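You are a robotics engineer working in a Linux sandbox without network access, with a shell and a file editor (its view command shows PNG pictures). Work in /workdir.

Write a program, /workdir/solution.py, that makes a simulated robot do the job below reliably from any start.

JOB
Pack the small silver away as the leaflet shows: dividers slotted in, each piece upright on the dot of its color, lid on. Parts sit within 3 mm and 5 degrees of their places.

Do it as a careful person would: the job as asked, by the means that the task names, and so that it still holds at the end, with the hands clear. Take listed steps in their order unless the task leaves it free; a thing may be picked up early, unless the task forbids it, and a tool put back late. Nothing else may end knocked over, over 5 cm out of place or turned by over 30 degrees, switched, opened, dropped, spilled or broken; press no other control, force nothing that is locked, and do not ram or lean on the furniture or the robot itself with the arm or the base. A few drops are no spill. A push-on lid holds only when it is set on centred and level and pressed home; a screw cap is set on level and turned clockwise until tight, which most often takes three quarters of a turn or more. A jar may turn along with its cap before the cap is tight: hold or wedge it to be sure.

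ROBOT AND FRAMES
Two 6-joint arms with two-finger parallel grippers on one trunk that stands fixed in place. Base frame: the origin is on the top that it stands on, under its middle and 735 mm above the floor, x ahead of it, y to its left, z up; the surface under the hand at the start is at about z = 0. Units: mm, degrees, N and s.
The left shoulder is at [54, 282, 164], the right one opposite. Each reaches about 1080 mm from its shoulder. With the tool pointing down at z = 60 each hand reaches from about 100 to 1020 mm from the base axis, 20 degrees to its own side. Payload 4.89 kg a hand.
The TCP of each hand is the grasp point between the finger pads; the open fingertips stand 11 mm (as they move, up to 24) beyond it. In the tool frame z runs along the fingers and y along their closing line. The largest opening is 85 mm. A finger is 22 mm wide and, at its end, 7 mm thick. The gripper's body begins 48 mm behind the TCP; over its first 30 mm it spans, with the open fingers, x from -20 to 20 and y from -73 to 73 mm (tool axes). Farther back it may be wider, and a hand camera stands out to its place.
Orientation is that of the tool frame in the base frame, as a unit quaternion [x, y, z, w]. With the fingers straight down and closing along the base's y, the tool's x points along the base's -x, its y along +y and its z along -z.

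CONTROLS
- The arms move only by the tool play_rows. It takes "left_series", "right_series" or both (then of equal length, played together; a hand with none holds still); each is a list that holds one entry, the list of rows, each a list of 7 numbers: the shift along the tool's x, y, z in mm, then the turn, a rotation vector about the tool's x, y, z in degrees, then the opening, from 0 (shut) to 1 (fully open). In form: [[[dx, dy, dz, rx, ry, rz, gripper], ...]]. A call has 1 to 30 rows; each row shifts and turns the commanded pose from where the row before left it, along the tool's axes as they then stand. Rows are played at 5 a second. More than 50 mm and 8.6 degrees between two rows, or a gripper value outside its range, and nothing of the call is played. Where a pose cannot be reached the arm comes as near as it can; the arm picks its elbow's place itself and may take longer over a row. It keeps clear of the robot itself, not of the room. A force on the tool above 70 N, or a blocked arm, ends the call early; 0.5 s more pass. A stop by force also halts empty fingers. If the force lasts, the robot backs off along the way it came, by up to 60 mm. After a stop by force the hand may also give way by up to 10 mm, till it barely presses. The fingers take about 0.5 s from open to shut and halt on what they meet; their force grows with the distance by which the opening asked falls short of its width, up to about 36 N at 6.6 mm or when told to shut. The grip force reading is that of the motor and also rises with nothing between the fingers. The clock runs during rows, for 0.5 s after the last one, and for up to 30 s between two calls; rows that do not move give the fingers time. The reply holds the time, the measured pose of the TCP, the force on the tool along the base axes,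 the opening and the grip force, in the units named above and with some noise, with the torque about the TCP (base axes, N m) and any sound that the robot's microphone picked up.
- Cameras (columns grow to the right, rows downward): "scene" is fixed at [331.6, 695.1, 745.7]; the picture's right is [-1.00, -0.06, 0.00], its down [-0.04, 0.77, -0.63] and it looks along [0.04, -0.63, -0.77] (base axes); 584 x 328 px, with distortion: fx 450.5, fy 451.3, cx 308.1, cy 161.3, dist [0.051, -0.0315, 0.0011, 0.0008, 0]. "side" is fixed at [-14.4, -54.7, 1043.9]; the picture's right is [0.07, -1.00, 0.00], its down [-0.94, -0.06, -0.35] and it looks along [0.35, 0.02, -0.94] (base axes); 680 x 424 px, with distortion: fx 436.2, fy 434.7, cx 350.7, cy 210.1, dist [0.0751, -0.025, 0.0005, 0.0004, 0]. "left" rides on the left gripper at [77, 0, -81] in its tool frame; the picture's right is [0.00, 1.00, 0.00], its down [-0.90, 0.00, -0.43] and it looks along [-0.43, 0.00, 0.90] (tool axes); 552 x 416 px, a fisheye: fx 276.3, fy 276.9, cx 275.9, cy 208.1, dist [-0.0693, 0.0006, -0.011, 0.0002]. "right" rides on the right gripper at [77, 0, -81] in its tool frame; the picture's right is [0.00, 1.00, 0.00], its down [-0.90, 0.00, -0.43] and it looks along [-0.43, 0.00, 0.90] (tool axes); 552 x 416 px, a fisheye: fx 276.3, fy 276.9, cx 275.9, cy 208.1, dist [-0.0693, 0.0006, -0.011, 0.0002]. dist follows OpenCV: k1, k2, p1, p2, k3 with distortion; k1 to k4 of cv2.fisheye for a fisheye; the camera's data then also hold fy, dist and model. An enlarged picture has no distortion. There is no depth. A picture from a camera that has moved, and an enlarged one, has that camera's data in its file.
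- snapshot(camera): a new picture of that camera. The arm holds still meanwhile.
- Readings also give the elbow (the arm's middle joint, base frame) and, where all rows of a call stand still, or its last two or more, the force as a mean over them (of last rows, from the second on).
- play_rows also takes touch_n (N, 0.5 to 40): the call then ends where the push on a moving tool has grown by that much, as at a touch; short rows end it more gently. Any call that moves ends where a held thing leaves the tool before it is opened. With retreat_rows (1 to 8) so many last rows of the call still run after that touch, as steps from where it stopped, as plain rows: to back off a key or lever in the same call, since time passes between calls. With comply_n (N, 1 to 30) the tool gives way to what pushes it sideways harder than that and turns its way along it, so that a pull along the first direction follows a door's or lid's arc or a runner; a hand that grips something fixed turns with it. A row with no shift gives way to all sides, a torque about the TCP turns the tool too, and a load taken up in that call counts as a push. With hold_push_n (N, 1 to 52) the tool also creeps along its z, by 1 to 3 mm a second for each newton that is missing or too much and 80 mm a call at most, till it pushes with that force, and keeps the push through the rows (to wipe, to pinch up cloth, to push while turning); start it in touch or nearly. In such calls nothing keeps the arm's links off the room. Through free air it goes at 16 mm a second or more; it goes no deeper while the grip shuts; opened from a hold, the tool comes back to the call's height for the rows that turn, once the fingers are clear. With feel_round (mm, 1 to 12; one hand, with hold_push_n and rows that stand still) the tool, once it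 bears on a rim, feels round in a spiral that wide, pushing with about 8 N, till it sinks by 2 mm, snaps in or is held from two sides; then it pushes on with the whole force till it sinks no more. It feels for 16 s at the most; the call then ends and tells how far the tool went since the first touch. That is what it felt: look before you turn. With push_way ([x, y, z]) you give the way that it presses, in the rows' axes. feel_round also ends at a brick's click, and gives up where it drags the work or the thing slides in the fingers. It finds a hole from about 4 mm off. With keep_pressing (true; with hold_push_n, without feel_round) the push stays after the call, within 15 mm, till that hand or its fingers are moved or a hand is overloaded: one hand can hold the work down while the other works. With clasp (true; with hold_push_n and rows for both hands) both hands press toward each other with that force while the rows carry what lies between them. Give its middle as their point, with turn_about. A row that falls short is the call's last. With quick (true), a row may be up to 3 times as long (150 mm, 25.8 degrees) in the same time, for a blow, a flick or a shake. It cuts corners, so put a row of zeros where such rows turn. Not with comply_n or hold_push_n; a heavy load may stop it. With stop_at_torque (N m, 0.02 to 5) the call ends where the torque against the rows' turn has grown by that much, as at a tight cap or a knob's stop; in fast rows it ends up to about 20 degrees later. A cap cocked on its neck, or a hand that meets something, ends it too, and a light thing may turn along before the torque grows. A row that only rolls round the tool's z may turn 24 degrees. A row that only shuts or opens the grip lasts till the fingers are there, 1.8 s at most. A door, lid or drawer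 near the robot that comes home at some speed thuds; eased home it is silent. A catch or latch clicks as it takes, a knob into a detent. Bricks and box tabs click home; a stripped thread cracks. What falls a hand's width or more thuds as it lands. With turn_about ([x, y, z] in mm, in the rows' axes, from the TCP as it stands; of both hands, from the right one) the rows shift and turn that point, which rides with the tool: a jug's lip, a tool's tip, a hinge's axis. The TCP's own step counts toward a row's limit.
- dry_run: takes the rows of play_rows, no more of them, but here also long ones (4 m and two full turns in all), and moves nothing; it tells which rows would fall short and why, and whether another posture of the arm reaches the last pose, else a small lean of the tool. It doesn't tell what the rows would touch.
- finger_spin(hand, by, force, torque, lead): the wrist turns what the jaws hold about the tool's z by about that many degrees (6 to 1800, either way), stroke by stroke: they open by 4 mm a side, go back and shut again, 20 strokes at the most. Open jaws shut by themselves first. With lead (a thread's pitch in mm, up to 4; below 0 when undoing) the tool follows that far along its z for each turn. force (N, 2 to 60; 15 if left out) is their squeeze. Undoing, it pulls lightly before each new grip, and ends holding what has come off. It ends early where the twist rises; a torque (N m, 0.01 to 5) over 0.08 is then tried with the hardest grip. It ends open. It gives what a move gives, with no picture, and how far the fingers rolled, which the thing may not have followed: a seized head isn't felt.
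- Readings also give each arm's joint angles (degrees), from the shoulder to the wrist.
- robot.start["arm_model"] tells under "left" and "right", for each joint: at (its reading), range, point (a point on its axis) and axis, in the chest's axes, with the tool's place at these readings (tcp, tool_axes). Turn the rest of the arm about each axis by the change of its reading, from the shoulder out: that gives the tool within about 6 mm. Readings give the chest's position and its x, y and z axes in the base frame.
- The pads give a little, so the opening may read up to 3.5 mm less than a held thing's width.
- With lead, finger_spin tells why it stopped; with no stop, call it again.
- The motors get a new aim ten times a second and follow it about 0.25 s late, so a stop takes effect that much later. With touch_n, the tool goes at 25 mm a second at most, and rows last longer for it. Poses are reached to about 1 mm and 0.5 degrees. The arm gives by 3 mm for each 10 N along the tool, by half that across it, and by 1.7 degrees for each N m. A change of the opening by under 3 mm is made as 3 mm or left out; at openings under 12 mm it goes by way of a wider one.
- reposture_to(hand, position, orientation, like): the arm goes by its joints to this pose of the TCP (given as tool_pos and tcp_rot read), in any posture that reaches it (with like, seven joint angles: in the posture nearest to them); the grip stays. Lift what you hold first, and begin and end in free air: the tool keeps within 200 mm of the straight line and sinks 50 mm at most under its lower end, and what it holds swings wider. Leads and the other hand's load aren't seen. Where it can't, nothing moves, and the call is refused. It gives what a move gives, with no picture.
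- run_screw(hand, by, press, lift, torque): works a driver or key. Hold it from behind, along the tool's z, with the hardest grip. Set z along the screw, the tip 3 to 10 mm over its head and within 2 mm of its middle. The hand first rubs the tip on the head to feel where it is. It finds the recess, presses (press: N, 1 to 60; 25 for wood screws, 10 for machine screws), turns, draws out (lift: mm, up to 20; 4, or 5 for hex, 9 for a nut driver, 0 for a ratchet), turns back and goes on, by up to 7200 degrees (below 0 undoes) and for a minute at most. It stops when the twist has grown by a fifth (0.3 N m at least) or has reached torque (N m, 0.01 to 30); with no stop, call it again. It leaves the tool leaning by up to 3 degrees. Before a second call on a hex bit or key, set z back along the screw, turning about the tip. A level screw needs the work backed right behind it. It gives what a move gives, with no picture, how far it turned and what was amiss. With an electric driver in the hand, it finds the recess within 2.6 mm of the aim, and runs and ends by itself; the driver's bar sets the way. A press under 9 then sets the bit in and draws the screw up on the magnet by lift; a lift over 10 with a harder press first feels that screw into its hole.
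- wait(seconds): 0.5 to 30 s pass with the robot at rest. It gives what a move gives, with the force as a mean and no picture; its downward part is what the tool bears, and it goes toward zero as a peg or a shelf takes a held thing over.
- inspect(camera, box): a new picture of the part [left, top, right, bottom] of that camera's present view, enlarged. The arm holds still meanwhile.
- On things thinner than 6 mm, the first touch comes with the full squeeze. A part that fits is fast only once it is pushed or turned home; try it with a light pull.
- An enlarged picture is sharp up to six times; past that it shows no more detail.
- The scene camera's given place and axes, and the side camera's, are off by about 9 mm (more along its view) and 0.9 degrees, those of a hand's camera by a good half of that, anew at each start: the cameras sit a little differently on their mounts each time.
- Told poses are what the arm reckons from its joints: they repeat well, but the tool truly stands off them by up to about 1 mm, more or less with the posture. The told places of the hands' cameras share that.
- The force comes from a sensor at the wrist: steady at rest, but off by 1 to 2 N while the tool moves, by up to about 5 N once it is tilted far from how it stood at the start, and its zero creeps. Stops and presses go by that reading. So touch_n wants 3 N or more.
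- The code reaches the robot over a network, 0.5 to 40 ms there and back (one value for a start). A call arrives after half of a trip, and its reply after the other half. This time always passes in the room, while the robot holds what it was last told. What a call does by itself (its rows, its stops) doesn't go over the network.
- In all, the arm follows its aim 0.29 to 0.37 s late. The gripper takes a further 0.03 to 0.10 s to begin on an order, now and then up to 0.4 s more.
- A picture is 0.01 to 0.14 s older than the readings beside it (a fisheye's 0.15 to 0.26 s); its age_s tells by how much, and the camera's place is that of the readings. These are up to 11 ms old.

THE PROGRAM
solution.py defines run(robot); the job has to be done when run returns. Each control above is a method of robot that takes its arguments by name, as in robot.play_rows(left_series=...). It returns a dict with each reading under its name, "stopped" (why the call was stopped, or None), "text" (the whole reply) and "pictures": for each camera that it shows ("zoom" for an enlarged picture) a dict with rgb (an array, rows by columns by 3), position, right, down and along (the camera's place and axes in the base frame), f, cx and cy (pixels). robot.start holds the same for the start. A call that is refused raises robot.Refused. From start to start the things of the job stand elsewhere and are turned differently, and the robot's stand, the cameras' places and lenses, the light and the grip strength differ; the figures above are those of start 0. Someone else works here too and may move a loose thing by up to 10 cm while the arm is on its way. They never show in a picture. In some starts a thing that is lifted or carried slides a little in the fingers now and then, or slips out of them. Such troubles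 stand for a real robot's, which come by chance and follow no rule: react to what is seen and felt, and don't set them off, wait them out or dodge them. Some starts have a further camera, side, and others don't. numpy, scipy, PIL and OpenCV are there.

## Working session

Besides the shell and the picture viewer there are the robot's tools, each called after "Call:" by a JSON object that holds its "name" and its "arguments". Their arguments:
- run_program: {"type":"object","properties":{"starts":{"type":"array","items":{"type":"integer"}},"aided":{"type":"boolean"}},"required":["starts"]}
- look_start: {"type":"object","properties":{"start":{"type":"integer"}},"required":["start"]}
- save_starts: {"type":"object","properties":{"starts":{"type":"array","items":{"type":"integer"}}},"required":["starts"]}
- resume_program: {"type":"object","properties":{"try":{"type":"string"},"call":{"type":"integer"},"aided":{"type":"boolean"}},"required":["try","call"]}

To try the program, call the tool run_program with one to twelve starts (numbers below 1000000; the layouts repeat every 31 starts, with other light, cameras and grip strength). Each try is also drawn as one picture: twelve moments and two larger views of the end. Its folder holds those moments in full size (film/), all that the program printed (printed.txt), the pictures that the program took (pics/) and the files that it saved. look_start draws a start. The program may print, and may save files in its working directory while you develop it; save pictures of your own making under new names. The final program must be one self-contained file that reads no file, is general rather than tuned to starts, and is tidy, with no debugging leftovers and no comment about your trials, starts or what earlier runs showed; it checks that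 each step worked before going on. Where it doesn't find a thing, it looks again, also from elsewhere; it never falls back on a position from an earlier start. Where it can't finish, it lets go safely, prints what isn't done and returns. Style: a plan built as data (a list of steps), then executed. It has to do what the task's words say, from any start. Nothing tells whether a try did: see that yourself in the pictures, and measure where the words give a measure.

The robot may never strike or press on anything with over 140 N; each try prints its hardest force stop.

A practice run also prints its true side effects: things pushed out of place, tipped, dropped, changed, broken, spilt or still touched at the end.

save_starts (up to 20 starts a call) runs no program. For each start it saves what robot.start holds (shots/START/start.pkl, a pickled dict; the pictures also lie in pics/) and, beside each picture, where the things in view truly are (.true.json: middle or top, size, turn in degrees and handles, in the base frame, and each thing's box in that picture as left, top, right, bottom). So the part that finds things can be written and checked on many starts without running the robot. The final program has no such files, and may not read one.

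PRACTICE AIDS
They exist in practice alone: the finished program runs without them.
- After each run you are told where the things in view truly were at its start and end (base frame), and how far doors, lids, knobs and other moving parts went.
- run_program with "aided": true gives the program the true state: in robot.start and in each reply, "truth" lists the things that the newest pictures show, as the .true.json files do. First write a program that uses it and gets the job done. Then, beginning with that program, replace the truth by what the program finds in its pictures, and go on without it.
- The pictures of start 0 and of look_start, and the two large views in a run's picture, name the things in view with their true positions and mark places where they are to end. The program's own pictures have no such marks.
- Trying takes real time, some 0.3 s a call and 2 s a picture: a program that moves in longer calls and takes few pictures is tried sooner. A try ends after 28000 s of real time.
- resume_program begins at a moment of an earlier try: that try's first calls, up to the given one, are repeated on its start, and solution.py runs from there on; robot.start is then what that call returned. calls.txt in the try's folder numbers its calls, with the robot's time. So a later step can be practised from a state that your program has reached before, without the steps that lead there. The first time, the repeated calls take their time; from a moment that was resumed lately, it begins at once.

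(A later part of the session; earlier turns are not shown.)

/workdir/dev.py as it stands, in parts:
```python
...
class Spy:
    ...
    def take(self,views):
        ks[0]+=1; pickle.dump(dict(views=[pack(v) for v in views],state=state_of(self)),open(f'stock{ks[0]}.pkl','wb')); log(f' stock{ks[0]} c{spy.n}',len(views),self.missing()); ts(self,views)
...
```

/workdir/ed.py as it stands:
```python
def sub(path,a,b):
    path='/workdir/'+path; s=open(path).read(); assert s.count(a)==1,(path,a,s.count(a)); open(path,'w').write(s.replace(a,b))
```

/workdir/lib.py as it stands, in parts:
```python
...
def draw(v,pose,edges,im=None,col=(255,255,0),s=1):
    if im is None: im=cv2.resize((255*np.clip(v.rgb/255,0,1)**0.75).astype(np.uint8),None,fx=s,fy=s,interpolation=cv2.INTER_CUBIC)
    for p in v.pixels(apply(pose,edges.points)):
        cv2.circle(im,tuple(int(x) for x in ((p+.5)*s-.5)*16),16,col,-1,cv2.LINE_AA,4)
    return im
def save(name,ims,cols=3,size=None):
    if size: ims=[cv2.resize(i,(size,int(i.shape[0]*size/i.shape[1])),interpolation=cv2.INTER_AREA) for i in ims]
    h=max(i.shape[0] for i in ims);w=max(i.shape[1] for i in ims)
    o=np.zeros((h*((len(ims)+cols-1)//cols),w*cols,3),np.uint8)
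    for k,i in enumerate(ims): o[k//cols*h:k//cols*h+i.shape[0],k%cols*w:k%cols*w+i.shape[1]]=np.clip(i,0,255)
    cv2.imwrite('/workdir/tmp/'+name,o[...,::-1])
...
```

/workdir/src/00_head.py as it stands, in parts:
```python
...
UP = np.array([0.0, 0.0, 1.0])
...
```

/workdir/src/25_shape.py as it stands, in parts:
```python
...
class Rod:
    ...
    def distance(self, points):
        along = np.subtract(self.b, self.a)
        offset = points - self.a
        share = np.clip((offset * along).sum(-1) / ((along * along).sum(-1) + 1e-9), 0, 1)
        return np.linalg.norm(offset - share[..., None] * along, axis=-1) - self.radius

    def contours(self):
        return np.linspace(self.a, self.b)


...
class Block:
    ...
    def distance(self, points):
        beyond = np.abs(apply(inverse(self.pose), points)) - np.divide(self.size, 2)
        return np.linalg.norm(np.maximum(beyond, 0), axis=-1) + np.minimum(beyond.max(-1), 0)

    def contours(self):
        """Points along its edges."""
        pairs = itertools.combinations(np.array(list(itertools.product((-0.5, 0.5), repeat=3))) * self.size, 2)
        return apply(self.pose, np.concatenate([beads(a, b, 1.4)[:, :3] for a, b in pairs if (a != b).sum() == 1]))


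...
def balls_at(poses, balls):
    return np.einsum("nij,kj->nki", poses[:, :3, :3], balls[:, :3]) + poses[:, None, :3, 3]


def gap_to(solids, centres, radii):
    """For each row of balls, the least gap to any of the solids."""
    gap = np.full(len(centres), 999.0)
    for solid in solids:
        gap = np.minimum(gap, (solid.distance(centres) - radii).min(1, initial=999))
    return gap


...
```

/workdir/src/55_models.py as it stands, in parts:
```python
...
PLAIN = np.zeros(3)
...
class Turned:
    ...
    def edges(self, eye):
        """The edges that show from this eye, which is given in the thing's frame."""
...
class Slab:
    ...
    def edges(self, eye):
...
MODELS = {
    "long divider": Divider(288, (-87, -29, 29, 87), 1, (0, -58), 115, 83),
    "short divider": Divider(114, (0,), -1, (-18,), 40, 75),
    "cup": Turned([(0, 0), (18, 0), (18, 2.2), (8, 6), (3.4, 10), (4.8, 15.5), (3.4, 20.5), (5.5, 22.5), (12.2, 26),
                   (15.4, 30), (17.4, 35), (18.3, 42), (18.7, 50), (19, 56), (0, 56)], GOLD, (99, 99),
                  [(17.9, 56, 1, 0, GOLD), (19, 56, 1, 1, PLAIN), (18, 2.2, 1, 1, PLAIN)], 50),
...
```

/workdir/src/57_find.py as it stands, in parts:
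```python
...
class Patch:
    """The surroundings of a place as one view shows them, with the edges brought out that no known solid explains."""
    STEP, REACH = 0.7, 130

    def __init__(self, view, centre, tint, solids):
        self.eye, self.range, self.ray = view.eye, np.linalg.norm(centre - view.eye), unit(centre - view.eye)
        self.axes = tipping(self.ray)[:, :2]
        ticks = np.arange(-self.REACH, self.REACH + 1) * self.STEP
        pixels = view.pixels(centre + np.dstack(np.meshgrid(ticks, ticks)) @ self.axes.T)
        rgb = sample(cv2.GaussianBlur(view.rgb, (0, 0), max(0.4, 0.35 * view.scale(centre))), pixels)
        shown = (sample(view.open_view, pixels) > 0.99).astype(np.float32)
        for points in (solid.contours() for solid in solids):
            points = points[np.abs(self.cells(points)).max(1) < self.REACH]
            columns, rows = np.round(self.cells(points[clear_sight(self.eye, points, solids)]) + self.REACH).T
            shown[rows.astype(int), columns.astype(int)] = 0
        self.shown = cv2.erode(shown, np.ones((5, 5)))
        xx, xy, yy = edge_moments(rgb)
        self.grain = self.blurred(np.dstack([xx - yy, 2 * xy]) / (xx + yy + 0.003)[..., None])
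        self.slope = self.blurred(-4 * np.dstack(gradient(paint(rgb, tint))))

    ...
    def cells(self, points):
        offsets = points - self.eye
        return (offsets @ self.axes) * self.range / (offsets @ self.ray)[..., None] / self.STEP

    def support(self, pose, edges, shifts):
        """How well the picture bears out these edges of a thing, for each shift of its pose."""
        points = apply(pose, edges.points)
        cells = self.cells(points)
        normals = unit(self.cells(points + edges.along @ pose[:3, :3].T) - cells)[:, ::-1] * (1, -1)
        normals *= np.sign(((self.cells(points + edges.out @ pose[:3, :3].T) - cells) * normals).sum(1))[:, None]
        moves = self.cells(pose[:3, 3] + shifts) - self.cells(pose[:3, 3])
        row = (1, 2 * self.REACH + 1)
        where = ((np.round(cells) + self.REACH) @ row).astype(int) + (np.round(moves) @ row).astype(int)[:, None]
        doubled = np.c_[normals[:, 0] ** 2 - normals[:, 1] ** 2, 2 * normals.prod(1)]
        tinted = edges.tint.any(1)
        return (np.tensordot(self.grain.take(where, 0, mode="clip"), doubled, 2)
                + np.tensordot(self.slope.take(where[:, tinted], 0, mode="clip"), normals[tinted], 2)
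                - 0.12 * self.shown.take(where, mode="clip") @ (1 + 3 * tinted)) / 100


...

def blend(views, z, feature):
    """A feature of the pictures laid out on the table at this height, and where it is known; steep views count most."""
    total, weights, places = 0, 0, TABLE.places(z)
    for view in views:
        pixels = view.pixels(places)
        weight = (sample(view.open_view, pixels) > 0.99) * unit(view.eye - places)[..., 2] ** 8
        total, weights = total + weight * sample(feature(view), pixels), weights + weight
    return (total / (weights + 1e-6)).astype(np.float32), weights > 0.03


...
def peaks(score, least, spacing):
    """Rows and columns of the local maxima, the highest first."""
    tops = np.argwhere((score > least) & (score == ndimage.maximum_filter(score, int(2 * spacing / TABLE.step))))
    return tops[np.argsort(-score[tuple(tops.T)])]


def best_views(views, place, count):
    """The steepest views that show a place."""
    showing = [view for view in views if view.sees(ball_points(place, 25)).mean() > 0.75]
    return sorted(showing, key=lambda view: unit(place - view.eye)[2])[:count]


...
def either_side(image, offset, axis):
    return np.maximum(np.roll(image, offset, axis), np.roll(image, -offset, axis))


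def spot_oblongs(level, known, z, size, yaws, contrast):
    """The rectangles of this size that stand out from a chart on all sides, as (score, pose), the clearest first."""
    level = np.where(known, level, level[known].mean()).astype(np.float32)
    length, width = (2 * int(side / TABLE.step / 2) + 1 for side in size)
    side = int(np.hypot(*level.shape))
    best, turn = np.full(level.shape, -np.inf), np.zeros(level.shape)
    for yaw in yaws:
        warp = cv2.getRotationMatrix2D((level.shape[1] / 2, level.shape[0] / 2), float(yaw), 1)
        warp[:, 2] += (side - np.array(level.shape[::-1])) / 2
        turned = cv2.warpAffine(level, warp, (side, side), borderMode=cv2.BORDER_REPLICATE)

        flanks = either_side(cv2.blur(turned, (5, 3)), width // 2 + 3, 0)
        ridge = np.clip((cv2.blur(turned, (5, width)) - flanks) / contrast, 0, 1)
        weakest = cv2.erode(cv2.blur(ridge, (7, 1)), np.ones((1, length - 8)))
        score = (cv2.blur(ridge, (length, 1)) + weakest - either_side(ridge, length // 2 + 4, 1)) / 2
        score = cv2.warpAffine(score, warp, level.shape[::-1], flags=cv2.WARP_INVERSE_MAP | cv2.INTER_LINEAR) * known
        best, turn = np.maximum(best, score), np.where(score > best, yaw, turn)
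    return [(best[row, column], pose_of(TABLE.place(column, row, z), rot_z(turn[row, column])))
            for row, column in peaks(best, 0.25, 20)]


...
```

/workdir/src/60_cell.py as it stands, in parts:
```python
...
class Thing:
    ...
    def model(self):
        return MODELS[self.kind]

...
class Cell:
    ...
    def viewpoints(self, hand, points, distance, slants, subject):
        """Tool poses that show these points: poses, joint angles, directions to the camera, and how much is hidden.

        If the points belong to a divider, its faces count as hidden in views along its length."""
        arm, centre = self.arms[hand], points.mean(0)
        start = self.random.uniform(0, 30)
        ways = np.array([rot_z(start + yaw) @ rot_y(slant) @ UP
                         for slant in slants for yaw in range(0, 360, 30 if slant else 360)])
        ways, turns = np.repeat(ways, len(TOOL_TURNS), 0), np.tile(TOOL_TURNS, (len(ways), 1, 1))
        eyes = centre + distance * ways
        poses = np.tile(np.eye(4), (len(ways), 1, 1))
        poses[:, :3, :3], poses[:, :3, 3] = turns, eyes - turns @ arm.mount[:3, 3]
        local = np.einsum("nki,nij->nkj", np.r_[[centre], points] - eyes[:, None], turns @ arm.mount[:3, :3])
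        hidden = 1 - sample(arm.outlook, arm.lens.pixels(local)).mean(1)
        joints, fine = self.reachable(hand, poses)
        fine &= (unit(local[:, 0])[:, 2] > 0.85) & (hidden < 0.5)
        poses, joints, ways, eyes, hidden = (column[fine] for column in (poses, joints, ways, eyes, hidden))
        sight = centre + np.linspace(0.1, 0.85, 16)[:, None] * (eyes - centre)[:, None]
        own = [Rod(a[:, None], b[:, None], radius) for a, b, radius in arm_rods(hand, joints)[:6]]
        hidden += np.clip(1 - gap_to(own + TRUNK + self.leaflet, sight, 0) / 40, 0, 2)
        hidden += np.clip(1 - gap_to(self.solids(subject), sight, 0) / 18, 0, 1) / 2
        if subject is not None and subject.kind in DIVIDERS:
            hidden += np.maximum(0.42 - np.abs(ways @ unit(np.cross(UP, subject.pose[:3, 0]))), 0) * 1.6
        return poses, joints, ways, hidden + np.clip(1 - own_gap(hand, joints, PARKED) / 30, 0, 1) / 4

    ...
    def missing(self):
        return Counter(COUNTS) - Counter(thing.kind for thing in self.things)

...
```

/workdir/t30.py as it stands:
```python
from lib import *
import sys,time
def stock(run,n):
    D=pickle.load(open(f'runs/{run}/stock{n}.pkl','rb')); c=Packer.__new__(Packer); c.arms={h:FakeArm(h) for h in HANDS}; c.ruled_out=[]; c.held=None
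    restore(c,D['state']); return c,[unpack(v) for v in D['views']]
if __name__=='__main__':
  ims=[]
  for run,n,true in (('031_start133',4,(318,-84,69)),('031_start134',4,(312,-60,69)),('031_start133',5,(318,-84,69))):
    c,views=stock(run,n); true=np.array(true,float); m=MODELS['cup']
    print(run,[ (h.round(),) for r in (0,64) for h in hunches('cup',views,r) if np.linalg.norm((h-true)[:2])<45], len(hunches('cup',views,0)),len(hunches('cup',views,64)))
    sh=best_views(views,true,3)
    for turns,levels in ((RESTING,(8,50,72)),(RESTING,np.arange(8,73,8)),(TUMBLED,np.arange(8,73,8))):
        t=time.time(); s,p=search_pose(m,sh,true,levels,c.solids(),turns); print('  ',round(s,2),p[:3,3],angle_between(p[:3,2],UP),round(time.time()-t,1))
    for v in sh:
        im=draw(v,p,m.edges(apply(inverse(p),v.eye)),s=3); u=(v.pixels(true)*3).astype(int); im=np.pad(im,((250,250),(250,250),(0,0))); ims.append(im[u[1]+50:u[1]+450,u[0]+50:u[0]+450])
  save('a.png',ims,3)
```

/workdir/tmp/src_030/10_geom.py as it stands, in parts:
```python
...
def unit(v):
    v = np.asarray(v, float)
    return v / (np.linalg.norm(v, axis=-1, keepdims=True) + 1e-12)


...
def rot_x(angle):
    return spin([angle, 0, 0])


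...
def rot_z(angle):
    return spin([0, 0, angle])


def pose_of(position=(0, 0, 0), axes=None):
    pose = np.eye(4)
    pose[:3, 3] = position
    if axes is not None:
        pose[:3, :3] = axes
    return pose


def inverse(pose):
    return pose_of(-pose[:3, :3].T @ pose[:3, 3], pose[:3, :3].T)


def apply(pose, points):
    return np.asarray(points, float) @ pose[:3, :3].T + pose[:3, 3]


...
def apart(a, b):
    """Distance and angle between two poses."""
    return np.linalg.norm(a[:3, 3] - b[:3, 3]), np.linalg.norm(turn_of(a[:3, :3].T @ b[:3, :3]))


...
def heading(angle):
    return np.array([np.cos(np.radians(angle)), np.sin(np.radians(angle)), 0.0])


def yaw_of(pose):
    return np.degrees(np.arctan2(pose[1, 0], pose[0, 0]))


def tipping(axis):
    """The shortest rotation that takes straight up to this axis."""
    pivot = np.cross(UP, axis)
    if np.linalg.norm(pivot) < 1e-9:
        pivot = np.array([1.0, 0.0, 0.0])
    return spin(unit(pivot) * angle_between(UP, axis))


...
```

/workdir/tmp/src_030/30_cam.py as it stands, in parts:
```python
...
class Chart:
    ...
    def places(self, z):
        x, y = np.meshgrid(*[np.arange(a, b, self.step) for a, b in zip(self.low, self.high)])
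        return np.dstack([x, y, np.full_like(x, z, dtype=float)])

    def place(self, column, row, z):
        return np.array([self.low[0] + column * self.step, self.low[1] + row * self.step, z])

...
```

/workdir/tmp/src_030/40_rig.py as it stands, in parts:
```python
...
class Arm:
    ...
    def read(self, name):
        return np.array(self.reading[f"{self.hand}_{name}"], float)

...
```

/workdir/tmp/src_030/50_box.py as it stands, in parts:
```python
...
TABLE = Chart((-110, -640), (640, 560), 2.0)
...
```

View /workdir/tmp/a.png

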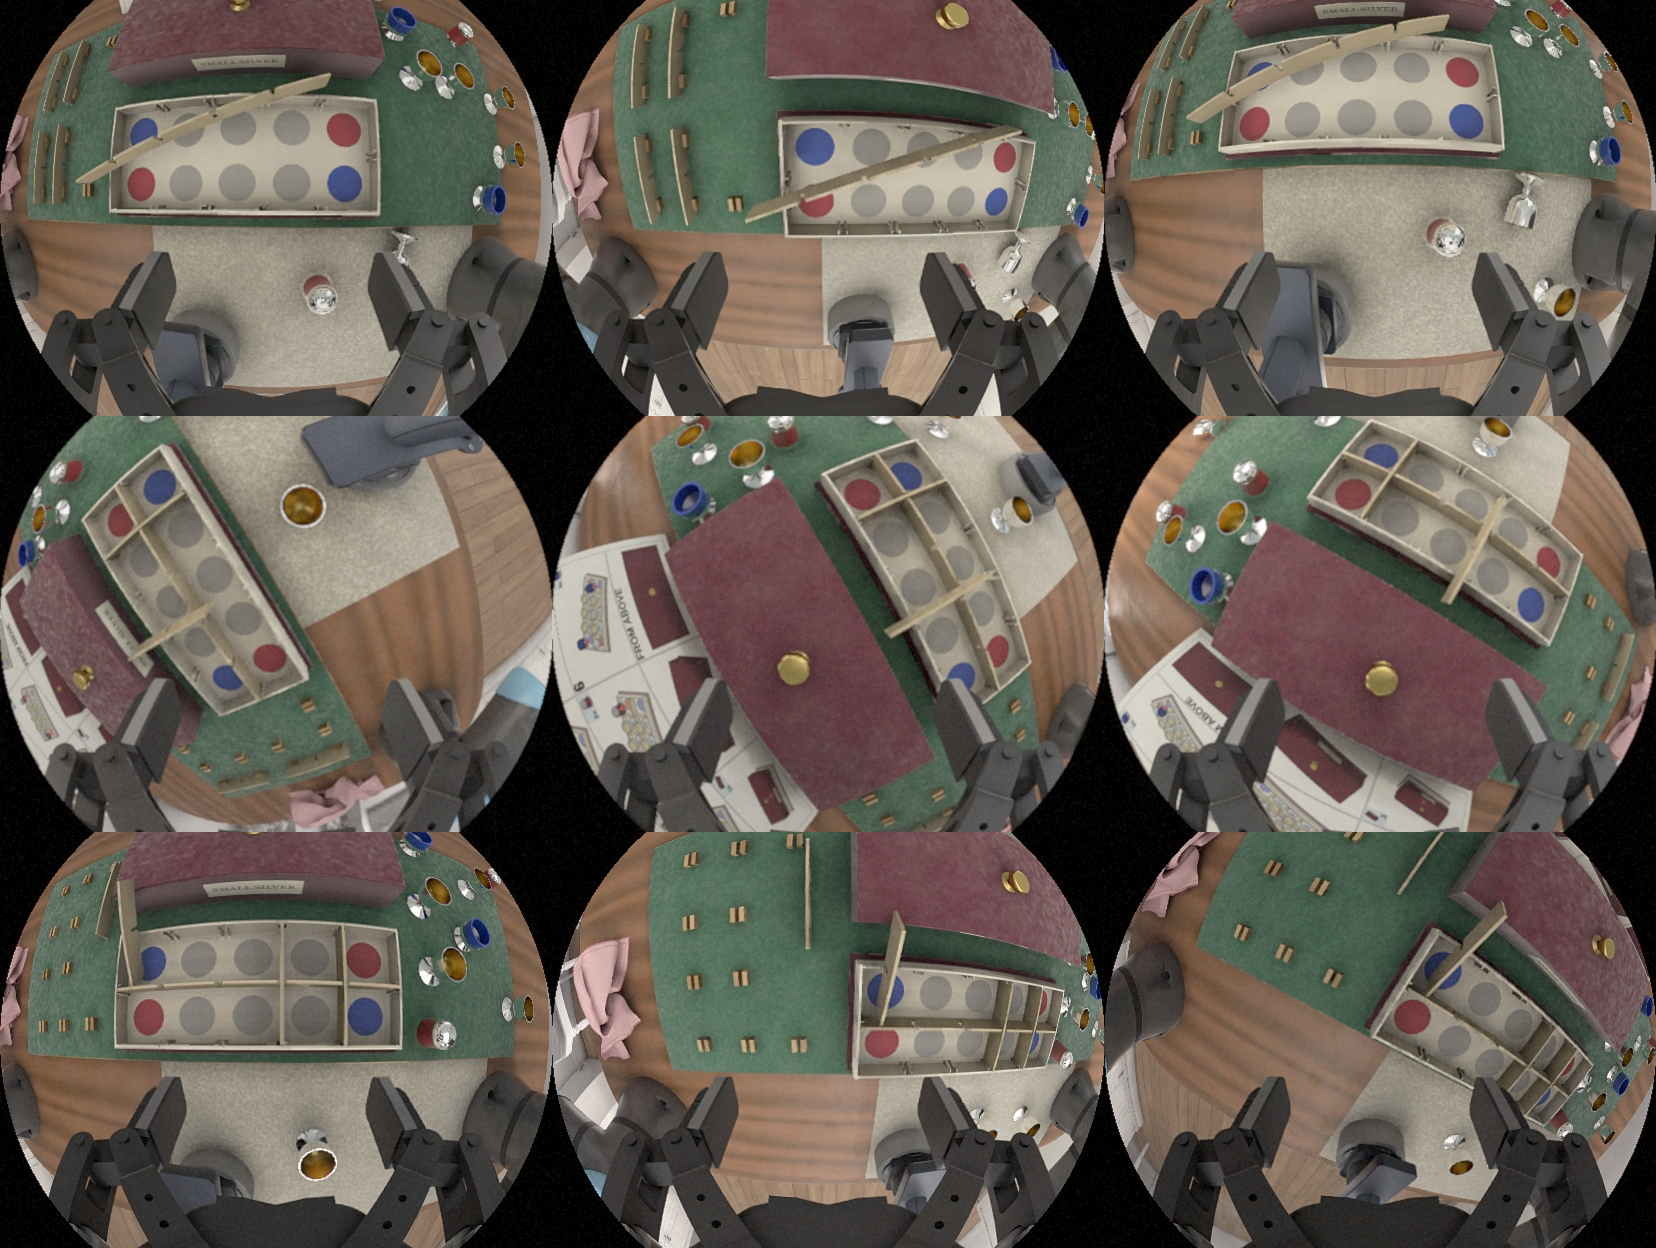

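```bash
cd /workdir && cp -r src tmp/src_035 && python3 - <<'E'
from ed import sub
f='src/57_find.py'
sub(f,'''    """The surroundings of a place as one view shows them, with the edges brought out that no known solid explains."""
    STEP, REACH = 0.7, 130

    def __init__(self, view, centre, tint, solids):
        self.eye, self.range, self.ray = view.eye, np.linalg.norm(centre - view.eye), unit(centre - view.eye)
        self.axes = tipping(self.ray)[:, :2]
        ticks = np.arange(-self.REACH, self.REACH + 1) * self.STEP
''','''    """The surroundings of a place as one view shows them, with the edges brought out that no known solid explains."""

    def __init__(self, view, centre, tint, solids, step=0.7, reach=130):
        self.eye, self.range, self.ray = view.eye, np.linalg.norm(centre - view.eye), unit(centre - view.eye)
        self.axes, self.step, self.reach = tipping(self.ray)[:, :2], step, reach
        ticks = np.arange(-reach, reach + 1) * step
''')
s=open(f).read().replace('self.REACH','self.reach').replace('self.STEP','self.step'); open(f,'w').write(s)
sub(f,'''        row = (1, 2 * self.reach + 1)
        where = ((np.round(cells) + self.reach) @ row).astype(int) + (np.round(moves) @ row).astype(int)[:, None]
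        doubled = np.c_[normals[:, 0] ** 2 - normals[:, 1] ** 2, 2 * normals.prod(1)]
        tinted = edges.tint.any(1)
        return (np.tensordot(self.grain.take(where, 0, mode="clip"), doubled, 2)
                + np.tensordot(self.slope.take(where[:, tinted], 0, mode="clip"), normals[tinted], 2)
                - 0.12 * self.shown.take(where, mode="clip") @ (1 + 3 * tinted)) / 100

''','''        where, tinted = self.index(cells + self.reach) + self.index(moves)[:, None], edges.tint.any(1)
        return (np.tensordot(self.grain.take(where, 0, mode="clip"), doubled(normals), 2)
                + np.tensordot(self.slope.take(where[:, tinted], 0, mode="clip"), normals[tinted], 2)
                - 0.12 * self.shown.take(where, mode="clip") @ (1 + 3 * tinted)) / 100

    def line_support(self, a, b, count):
        """How well the picture bears out straight edges from the points a to the points b, tried at so many places."""
        a, b = self.cells(a), self.cells(b)
        where = self.index(np.clip(np.linspace(a, b, count), -self.reach, self.reach) + self.reach)
        return (-(self.grain[where] * doubled(unit(b - a))).sum(-1) - 0.12 * self.shown.take(where)).sum(0)

    def lines(self, length):
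        """The clearest straight edges of this length, each as the rays through its two ends."""
        def rate(turned, yaw):
            return cv2.blur(-turned @ doubled(heading(yaw)), (int(length / self.step), 1))

        best, turn = best_turns(self.grain.reshape(*self.shown.shape, 2), np.arange(0, 180, 120 / length), rate)
        halves = [(np.array([column, row]) - self.reach, length / 2 * heading(turn[row, column])[:2])
                  for row, column in peaks(best, 0.2, length / 5)[:16]]
        return [self.range * self.ray + (self.step * middle + [-half, half]) @ self.axes.T for middle, half in halves]


def doubled(ways):
    """Directions in a picture at twice their angle, so that opposite ones are the same."""
    return np.stack([ways[..., 0] ** 2 - ways[..., 1] ** 2, 2 * ways[..., 0] * ways[..., 1]], -1)


def best_turns(image, yaws, rate):
    """Rates the image turned by each of the angles; gives for each cell the best rating and its angle."""
    size = image.shape[1::-1]
    side, best, turn = int(np.hypot(*size)), -np.inf, 0
    for yaw in yaws:
        warp = cv2.getRotationMatrix2D((size[0] / 2, size[1] / 2), float(yaw), 1)
        warp[:, 2] += (side - np.array(size)) / 2
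        score = rate(cv2.warpAffine(image, warp, (side, side), borderMode=cv2.BORDER_REPLICATE), yaw)
        score = cv2.warpAffine(score, warp, size, flags=cv2.WARP_INVERSE_MAP | cv2.INTER_LINEAR)
        best, turn = np.maximum(best, score), np.where(score > best, yaw, turn)
    return best, turn

''')
sub(f,'''    def support(self, pose, edges, shifts):''','''    def index(self, cells):
        return (np.round(cells) @ (1, 2 * self.reach + 1)).astype(int)

    def support(self, pose, edges, shifts):''')
sub(f,'''    level = np.where(known, level, level[known].mean()).astype(np.float32)
    length, width = (2 * int(side / TABLE.step / 2) + 1 for side in size)
    side = int(np.hypot(*level.shape))
    best, turn = np.full(level.shape, -np.inf), np.zeros(level.shape)
    for yaw in yaws:
        warp = cv2.getRotationMatrix2D((level.shape[1] / 2, level.shape[0] / 2), float(yaw), 1)
        warp[:, 2] += (side - np.array(level.shape[::-1])) / 2
        turned = cv2.warpAffine(level, warp, (side, side), borderMode=cv2.BORDER_REPLICATE)

        flanks = either_side(cv2.blur(turned, (5, 3)), width // 2 + 3, 0)
        ridge = np.clip((cv2.blur(turned, (5, width)) - flanks) / contrast, 0, 1)
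        weakest = cv2.erode(cv2.blur(ridge, (7, 1)), np.ones((1, length - 8)))
        score = (cv2.blur(ridge, (length, 1)) + weakest - either_side(ridge, length // 2 + 4, 1)) / 2
        score = cv2.warpAffine(score, warp, level.shape[::-1], flags=cv2.WARP_INVERSE_MAP | cv2.INTER_LINEAR) * known
        best, turn = np.maximum(best, score), np.where(score > best, yaw, turn)
    return [(best[row, column], pose_of(TABLE.place(column, row, z), rot_z(turn[row, column])))
            for row, column in peaks(best, 0.25, 20)]
''','''    def rate(turned, _):
        flanks = either_side(cv2.blur(turned, (5, 3)), width // 2 + 3, 0)
        ridge = np.clip((cv2.blur(turned, (5, width)) - flanks) / contrast, 0, 1)
        weakest = cv2.erode(cv2.blur(ridge, (7, 1)), np.ones((1, length - 8)))
        return (cv2.blur(ridge, (length, 1)) + weakest - either_side(ridge, length // 2 + 4, 1)) / 2

    length, width = (2 * int(side / TABLE.step / 2) + 1 for side in size)
    best, turn = best_turns(np.where(known, level, level[known].mean()).astype(np.float32), yaws, rate)
    return [(best[row, column], pose_of(TABLE.place(column, row, z), rot_z(turn[row, column])))
            for row, column in peaks(best * known, 0.25, 20)]
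''')
sub(f,'''def blend(views, z, feature):''','''def divider_support(model, patches, poses):
    """How well the pictures bear out the edges of a divider in each of these poses."""
    corners = balls_at(poses, np.array(list(itertools.product((-0.5, 0.5), repeat=3))) * model.size)
    return np.mean([patch.line_support(corners[:, :4], corners[:, 4:], 20).sum(1)
                    + patch.line_support(corners[:, ::2], corners[:, 1::2], 8).sum(1) for patch in patches], 0) / 100


def search_divider(model, views, near, solids, reach):
    """Looks for a divider in any attitude round a place, starting from the straight edges that the views agree on.

    Gives (score, pose) for each find, the best first."""
    length, heights, found = model.size[0], np.arange(0, 112, 2.0), []
    patches = [Patch(view, near, PLAIN, solids, 1.0, int(length / 2 + reach)) for view in views]
    rolls = np.array([pose_of(axes=rot_x(roll)) @ pose_of((0, y, -model.height / 2))
                      for roll in range(0, 360, 5) for y in model.size[1] * np.array([-0.5, 0.5])])
    slides = np.array([pose_of((x, 0, 0)) for x in np.arange(-length / 4, length / 4, 1.5)])
    for eye, rays in [(patch.eye, rays) for patch in patches for rays in patch.lines(0.7 * length)]:
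        a, b = np.broadcast_arrays(*[eye + ray * ((z - eye[2]) / ray[2])[..., None]
                                     for ray, z in zip(rays, np.ix_(heights, heights))])
        agreement = np.mean([patch.line_support(a, b, 24) for patch in patches], 0) / 24
        for top in map(tuple, peaks(agreement * (np.abs(unit(b - a)[..., 2]) < 0.75), 0.15, 5)[:3]):
            along = unit(b[top] - a[top])
            across = unit(np.cross(UP, along))
            pose = pose_of((a[top] + b[top]) / 2, np.c_[along, across, np.cross(along, across)])
            for changes in (rolls, slides):
                scores = divider_support(model, patches, pose @ changes)
                pose = pose @ changes[scores.argmax()]
            found.append((scores.max(), max(pose, pose @ pose_of(axes=rot_x(180)), key=lambda pose: pose[2, 2])))
    return sorted(found, key=lambda entry: -entry[0])


def blend(views, z, feature):''')
E
cat > t43.py <<'E'
from t30 import *
ims=[]
for a in sys.argv[1:]:
    run,n=a.split(':'); c,views=stock(run,n)
    for kind in c.missing():
        t=time.time(); m=MODELS[kind]; near=np.array([*c.last_seen[:2],45]); vs=best_views(views,near,3)
        solids=[s for s in c.solids()+[c.mat] if s.distance(near)<300]
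        r=search_divider(m,vs,near,solids,140); print(a,kind,c.last_seen,round(time.time()-t),'s',len(r))
        for s,p in r[:8]: print(f'   {s:.2f}',p[:3,3].round(),f'yaw {yaw_of(p):.0f} pitch {np.degrees(np.arcsin(p[2,0])):.0f} roll {np.degrees(np.arcsin(p[2,1])):.0f}')
        for v in vs:
            im=None
            for (s,p),col in zip(r[:3][::-1],((0,255,255),(255,0,255),(255,255,0))): im=draw(v,p,m.edges(apply(inverse(p),v.eye)),im,col)
            ims.append(im)
save('a.png',ims,3)
E
python3 t43.py 035_start138:2 035_start140:2 035_start141:3 035_start139:3 035_start141:2
```

```text
035_start138:2 long divider [243.06 -37.75 149.5 ] 20 s 72
   0.33 [259. -10.  59.] yaw 110 pitch 1 roll 0
   0.33 [258.  -9.  61.] yaw 110 pitch 0 roll 0
   0.30 [261. -10.  57.] yaw 110 pitch 0 roll -0
   0.30 [261. -10.  57.] yaw 110 pitch 0 roll -0
   0.28 [-410. -225.   42.] yaw -170 pitch 2 roll 30
   0.28 [-389. -215.   54.] yaw -173 pitch 7 roll 30
   0.25 [-343. -195.   74.] yaw -176 pitch 13 roll 29
   0.24 [274.  -3.  51.] yaw 110 pitch 0 roll -35
035_start140:2 short divider [235.65  17.67 129.9 ] 9 s 141
   0.55 [ 83. 148.  19.] yaw 170 pitch -21 roll -28
   0.55 [ 82. 148.  20.] yaw 167 pitch -25 roll -27
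   0.53 [ 80. 149.  16.] yaw 174 pitch -12 roll -29
   0.52 [ 90. 141.  31.] yaw 30 pitch -47 roll 26
   0.50 [104. 130.  55.] yaw 22 pitch -39 roll 26
   0.49 [ 97. 136.  42.] yaw 20 pitch -36 roll 27
   0.49 [ 84. 139.  35.] yaw -1 pitch 2 roll 25
   0.45 [ 82. 134.  46.] yaw 29 pitch -46 roll 27
035_start141:3 short divider [268.38  22.82 143.6 ] 9 s 130
   0.37 [280.  66.  56.] yaw 179 pitch -31 roll 17
   0.36 [279.  66.  55.] yaw 178 pitch -32 roll 17
   0.35 [281.  59.  33.] yaw -178 pitch -34 roll 16
   0.35 [287.  60.  38.] yaw 180 pitch -32 roll 17
   0.34 [278.  70.  64.] yaw 180 pitch -32 roll 17
   0.34 [294.  71.  60.] yaw 179 pitch -33 roll -0
   0.33 [295.  70.  59.] yaw 180 pitch -33 roll -0
   0.32 [294.  71.  59.] yaw -180 pitch -31 roll -4
035_start139:3 short divider [272.02 154.2  159.  ] 7 s 113
   0.53 [269. 215.  19.] yaw -180 pitch 0 roll -15
   0.52 [270. 216.  13.] yaw -179 pitch -1 roll -15
   0.52 [270. 212.  21.] yaw -179 pitch -1 roll -10
   0.52 [271. 215.  20.] yaw -179 pitch -1 roll -15
   0.52 [268. 212.  20.] yaw 1 pitch 3 roll 10
   0.52 [269. 210.  20.] yaw -180 pitch 1 roll -0
   0.52 [270. 214.  21.] yaw -179 pitch 0 roll -10
   0.51 [269. 216.  11.] yaw -179 pitch -1 roll -15
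035_start141:2 short divider [349.89  99.06 157.5 ] 6 s 123
   0.56 [368. 139.  23.] yaw 179 pitch 0 roll 15
   0.55 [368. 139.  22.] yaw 180 pitch -1 roll 15
   0.55 [368. 139.  22.] yaw -1 pitch 1 roll -15
   0.54 [368. 140.  23.] yaw -179 pitch -5 roll 15
   0.54 [368. 139.  22.] yaw -1 pitch 1 roll -15
   0.52 [368. 134.   2.] yaw 180 pitch -1 roll 15
   0.51 [367. 134.   2.] yaw 180 pitch -1 roll 15
   0.49 [371. 141.  29.] yaw 176 pitch 14 roll 15
```

View /workdir/tmp/a.png

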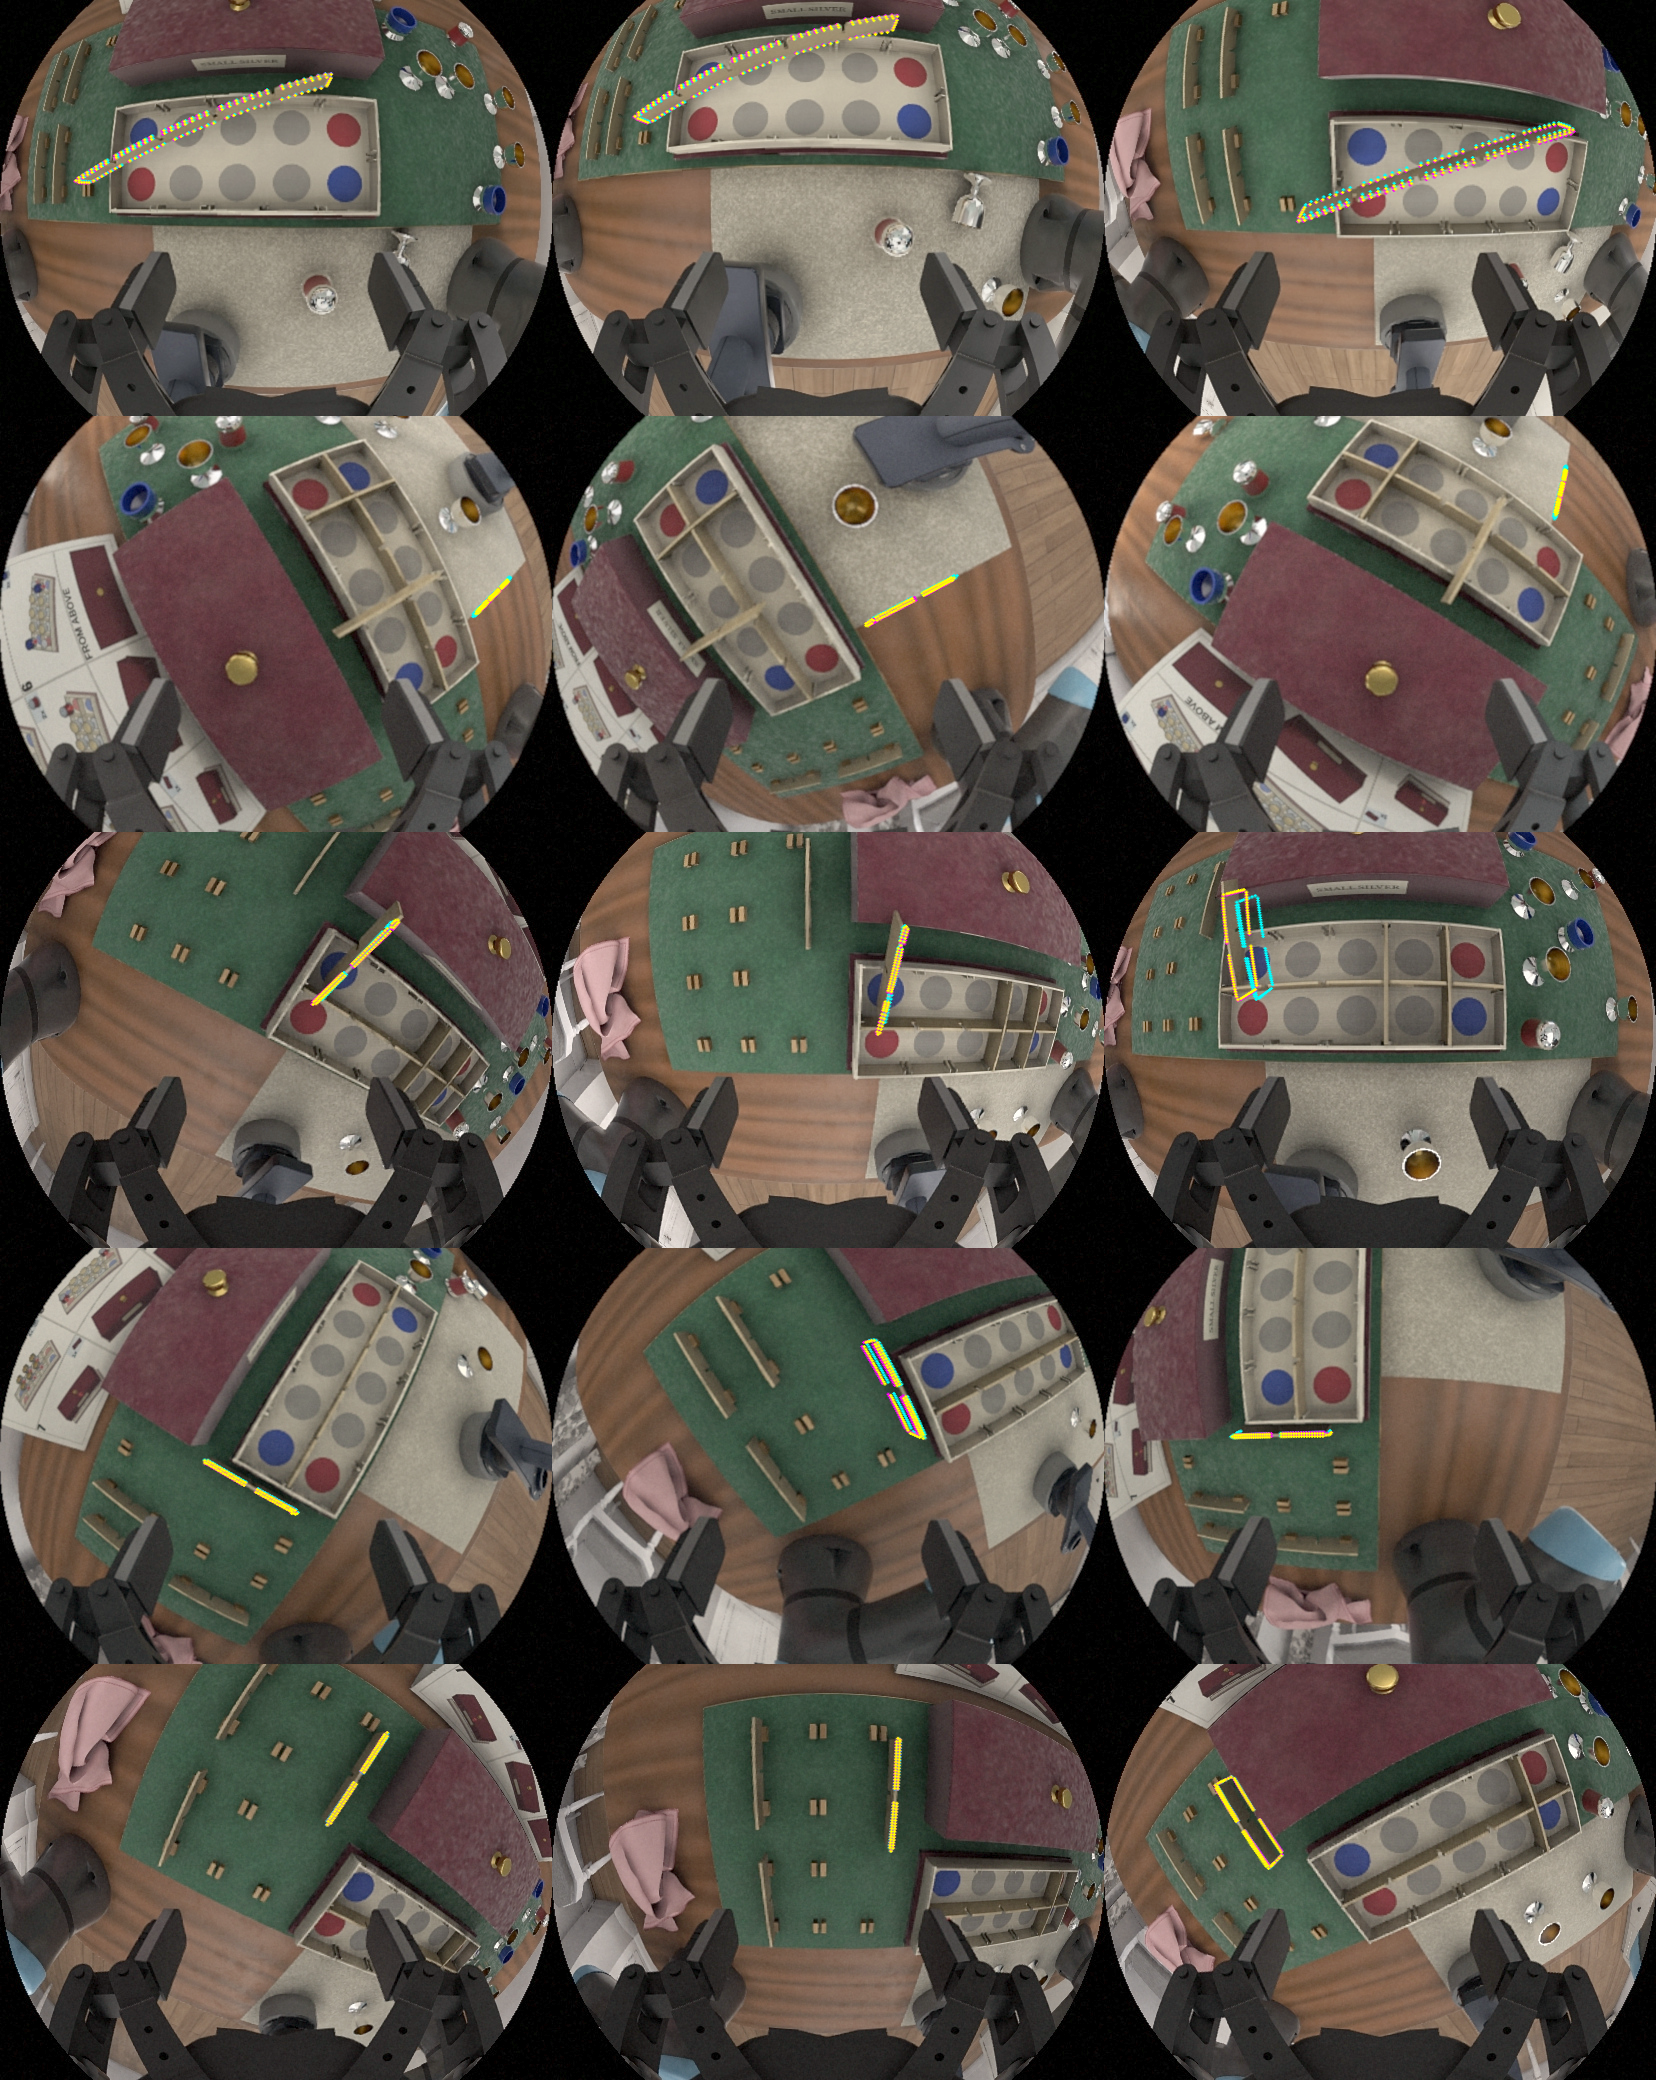

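```bash
cd /workdir && python3 - <<'E'
from ed import sub
f='src/57_find.py'
sub(f,'''    """How well the pictures bear out the edges of a divider in each of these poses."""
    corners = balls_at(poses, np.array(list(itertools.product((-0.5, 0.5), repeat=3))) * model.size)
    return np.mean([patch.line_support(corners[:, :4], corners[:, 4:], 20).sum(1)
                    + patch.line_support(corners[:, ::2], corners[:, 1::2], 8).sum(1) for patch in patches], 0) / 100
''','''    """How well the pictures bear out a divider in each of these poses.

    Long edges that fall together in a picture count once, and none should run on past the ends."""
    corners = balls_at(poses, np.array(list(itertools.product((-0.5, 0.5), repeat=3))) * model.size)
    a, b, along, total = corners[:, :4], corners[:, 4:], poses[:, None, :3, 0], 0
    for patch in patches:
        aside = (patch.cells(a) * unit(patch.cells(b) - patch.cells(a))[:, :1, ::-1] * (1, -1)).sum(2) * patch.step
        crowd = np.exp(-((aside[:, None] - aside[..., None]) / 2.5) ** 2).sum(2)
        run_on = sum(np.maximum(patch.line_support(end + 5 * way, end + 25 * way, 6), 0)
                     for end, way in ((a, -along), (b, along)))
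        total += ((patch.line_support(a, b, 20) - run_on) / crowd).sum(1)
        total += patch.line_support(corners[:, ::2], corners[:, 1::2], 8).sum(1) / 2
    return total / 50 / len(patches)
''')
E
python3 t43.py 035_start138:2 035_start140:2 035_start141:3 035_start139:3 035_start141:2; ls runs/02[5-9]*/stock*.pkl | wc -l
```

```text
035_start138:2 long divider [243.06 -37.75 149.5 ] 22 s 72
   0.45 [259. -10.  59.] yaw 110 pitch 1 roll 0
   0.45 [258.  -9.  61.] yaw 110 pitch 0 roll 0
   0.41 [259. -11.  61.] yaw 110 pitch 0 roll 0
   0.41 [261. -10.  57.] yaw 110 pitch 0 roll -0
   0.41 [261. -10.  57.] yaw 110 pitch 0 roll -0
   0.26 [254. -11.  67.] yaw 108 pitch -3 roll 0
   0.26 [262.  -9.  51.] yaw 110 pitch 0 roll 10
   0.23 [262. -11.  51.] yaw 112 pitch 7 roll 5
035_start140:2 short divider [235.65  17.67 129.9 ] 9 s 141
   0.43 [104. 130.  55.] yaw 22 pitch -39 roll 26
   0.41 [ 97. 136.  42.] yaw 20 pitch -36 roll 27
   0.39 [ 90. 141.  31.] yaw 30 pitch -47 roll 26
   0.37 [119. 124.  70.] yaw 31 pitch -48 roll 23
   0.36 [116. 125.  64.] yaw 24 pitch -41 roll 25
   0.35 [ 94. 146.  23.] yaw 170 pitch -21 roll -28
   0.35 [ 87. 149.  18.] yaw 174 pitch -12 roll -29
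   0.35 [101. 135.  46.] yaw 18 pitch -34 roll 28
035_start141:3 short divider [268.38  22.82 143.6 ] 11 s 130
   0.57 [294.  71.  62.] yaw 179 pitch -31 roll 0
   0.55 [293.  71.  59.] yaw 179 pitch -33 roll -0
   0.54 [291.  71.  61.] yaw 178 pitch -32 roll 0
   0.53 [294.  70.  58.] yaw 180 pitch -33 roll -0
   0.52 [294.  71.  59.] yaw -180 pitch -31 roll -4
   0.51 [293.  71.  60.] yaw -180 pitch -30 roll -4
   0.49 [295.  70.  59.] yaw -180 pitch -30 roll -0
   0.49 [296.  70.  59.] yaw -180 pitch -34 roll -0
035_start139:3 short divider [272.02 154.2  159.  ] 11 s 113
   0.65 [269. 210.  20.] yaw -180 pitch 1 roll -0
   0.62 [268. 209.  20.] yaw -179 pitch -1 roll 0
   0.60 [269. 211.  19.] yaw -180 pitch 0 roll 0
   0.60 [271. 211.  20.] yaw -179 pitch -1 roll 0
   0.59 [269. 209.  19.] yaw 1 pitch 3 roll 0
   0.56 [271. 210.  23.] yaw -178 pitch -9 roll 0
   0.55 [269. 212.  28.] yaw 179 pitch 9 roll -5
   0.54 [270. 214.  21.] yaw -179 pitch 0 roll -10
035_start141:2 short divider [349.89  99.06 157.5 ] 8 s 123
   0.60 [366. 144.  23.] yaw 179 pitch 0 roll -5
   0.60 [366. 144.  22.] yaw 180 pitch -1 roll -5
   0.59 [368. 144.  23.] yaw -179 pitch -5 roll 0
   0.57 [368. 144.  22.] yaw -1 pitch 1 roll 5
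   0.57 [368. 144.  22.] yaw -1 pitch 1 roll 5
   0.47 [369. 149.  40.] yaw -1 pitch 1 roll 5
   0.46 [527.  56.   9.] yaw -74 pitch -44 roll 21
   0.43 [371. 141.  29.] yaw 176 pitch 14 roll 15
98
```

```bash
cd /workdir && python3 - <<'E'
from ed import sub
f='src/57_find.py'
sub(f,'''            found.append((scores.max(), max(pose, pose @ pose_of(axes=rot_x(180)), key=lambda pose: pose[2, 2])))
    return sorted(found, key=lambda entry: -entry[0])
''','''            found.append((scores.max(), max(pose, pose @ pose_of(axes=rot_x(180)), key=lambda pose: pose[2, 2])))
    distinct = []
    for score, pose in sorted(found, key=lambda entry: -entry[0]):
        if score > 0.2 and all(apart(pose, other)[0] > 20 for _, other in distinct) and may_rest(model, pose, solids):
            distinct.append((score, pose))
    return distinct
''')
sub(f,'''def search_divider(''','''def may_rest(model, pose, solids):
    """Whether a divider in about this pose would be clear of the solids and borne on both sides of its middle."""
    points = Block(np.eye(4), model.size).contours()
    gaps = gap_to(solids, apply(pose, points)[:, None], 0)
    borne = points[gaps < 7, 0]
    return gaps.min() > -7 and (borne < 10).any() and (borne > -10).any()


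def search_divider(''')
E
sed -i 's/c.solids()+\[c.mat\]/c.solids()+[c.mat,TABLE_TOP]/' t43.py
grep -l "divider': 1" runs/02[5-9]*/log.txt | while read f; do grep " stock" $f | grep " 3 " | grep divider | sed "s|^|$f|"; done | cut -c1-120 | head -40; python3 t43.py 035_start138:2 035_start140:2 035_start141:3 035_start139:3 035_start141:2
```

```text
035_start138:2 long divider [243.06 -37.75 149.5 ] 20 s 1
   0.45 [259. -10.  59.] yaw 110 pitch 1 roll 0
035_start140:2 short divider [235.65  17.67 129.9 ] 10 s 2
   0.27 [334.  53.  46.] yaw 89 pitch -1 roll 5
   0.26 [249.  69.  54.] yaw 163 pitch -48 roll -16
035_start141:3 short divider [268.38  22.82 143.6 ] 9 s 4
   0.57 [294.  71.  62.] yaw 179 pitch -31 roll 0
   0.26 [336. -60.  43.] yaw -91 pitch 3 roll 5
   0.25 [266.  69.  40.] yaw 176 pitch -27 roll 31
   0.22 [335. -39.  44.] yaw -96 pitch 11 roll 5
035_start139:3 short divider [272.02 154.2  159.  ] 8 s 2
   0.65 [269. 210.  20.] yaw -180 pitch 1 roll -0
   0.31 [341.  38.  39.] yaw 90 pitch 0 roll -0
035_start141:2 short divider [349.89  99.06 157.5 ] 8 s 4
   0.60 [366. 144.  23.] yaw 179 pitch 0 roll -5
   0.36 [506.  35.  29.] yaw -99 pitch -14 roll 24
   0.29 [495.  77.  30.] yaw -90 pitch 1 roll 15
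   0.23 [495.   7.  37.] yaw -85 pitch -9 roll 30
```

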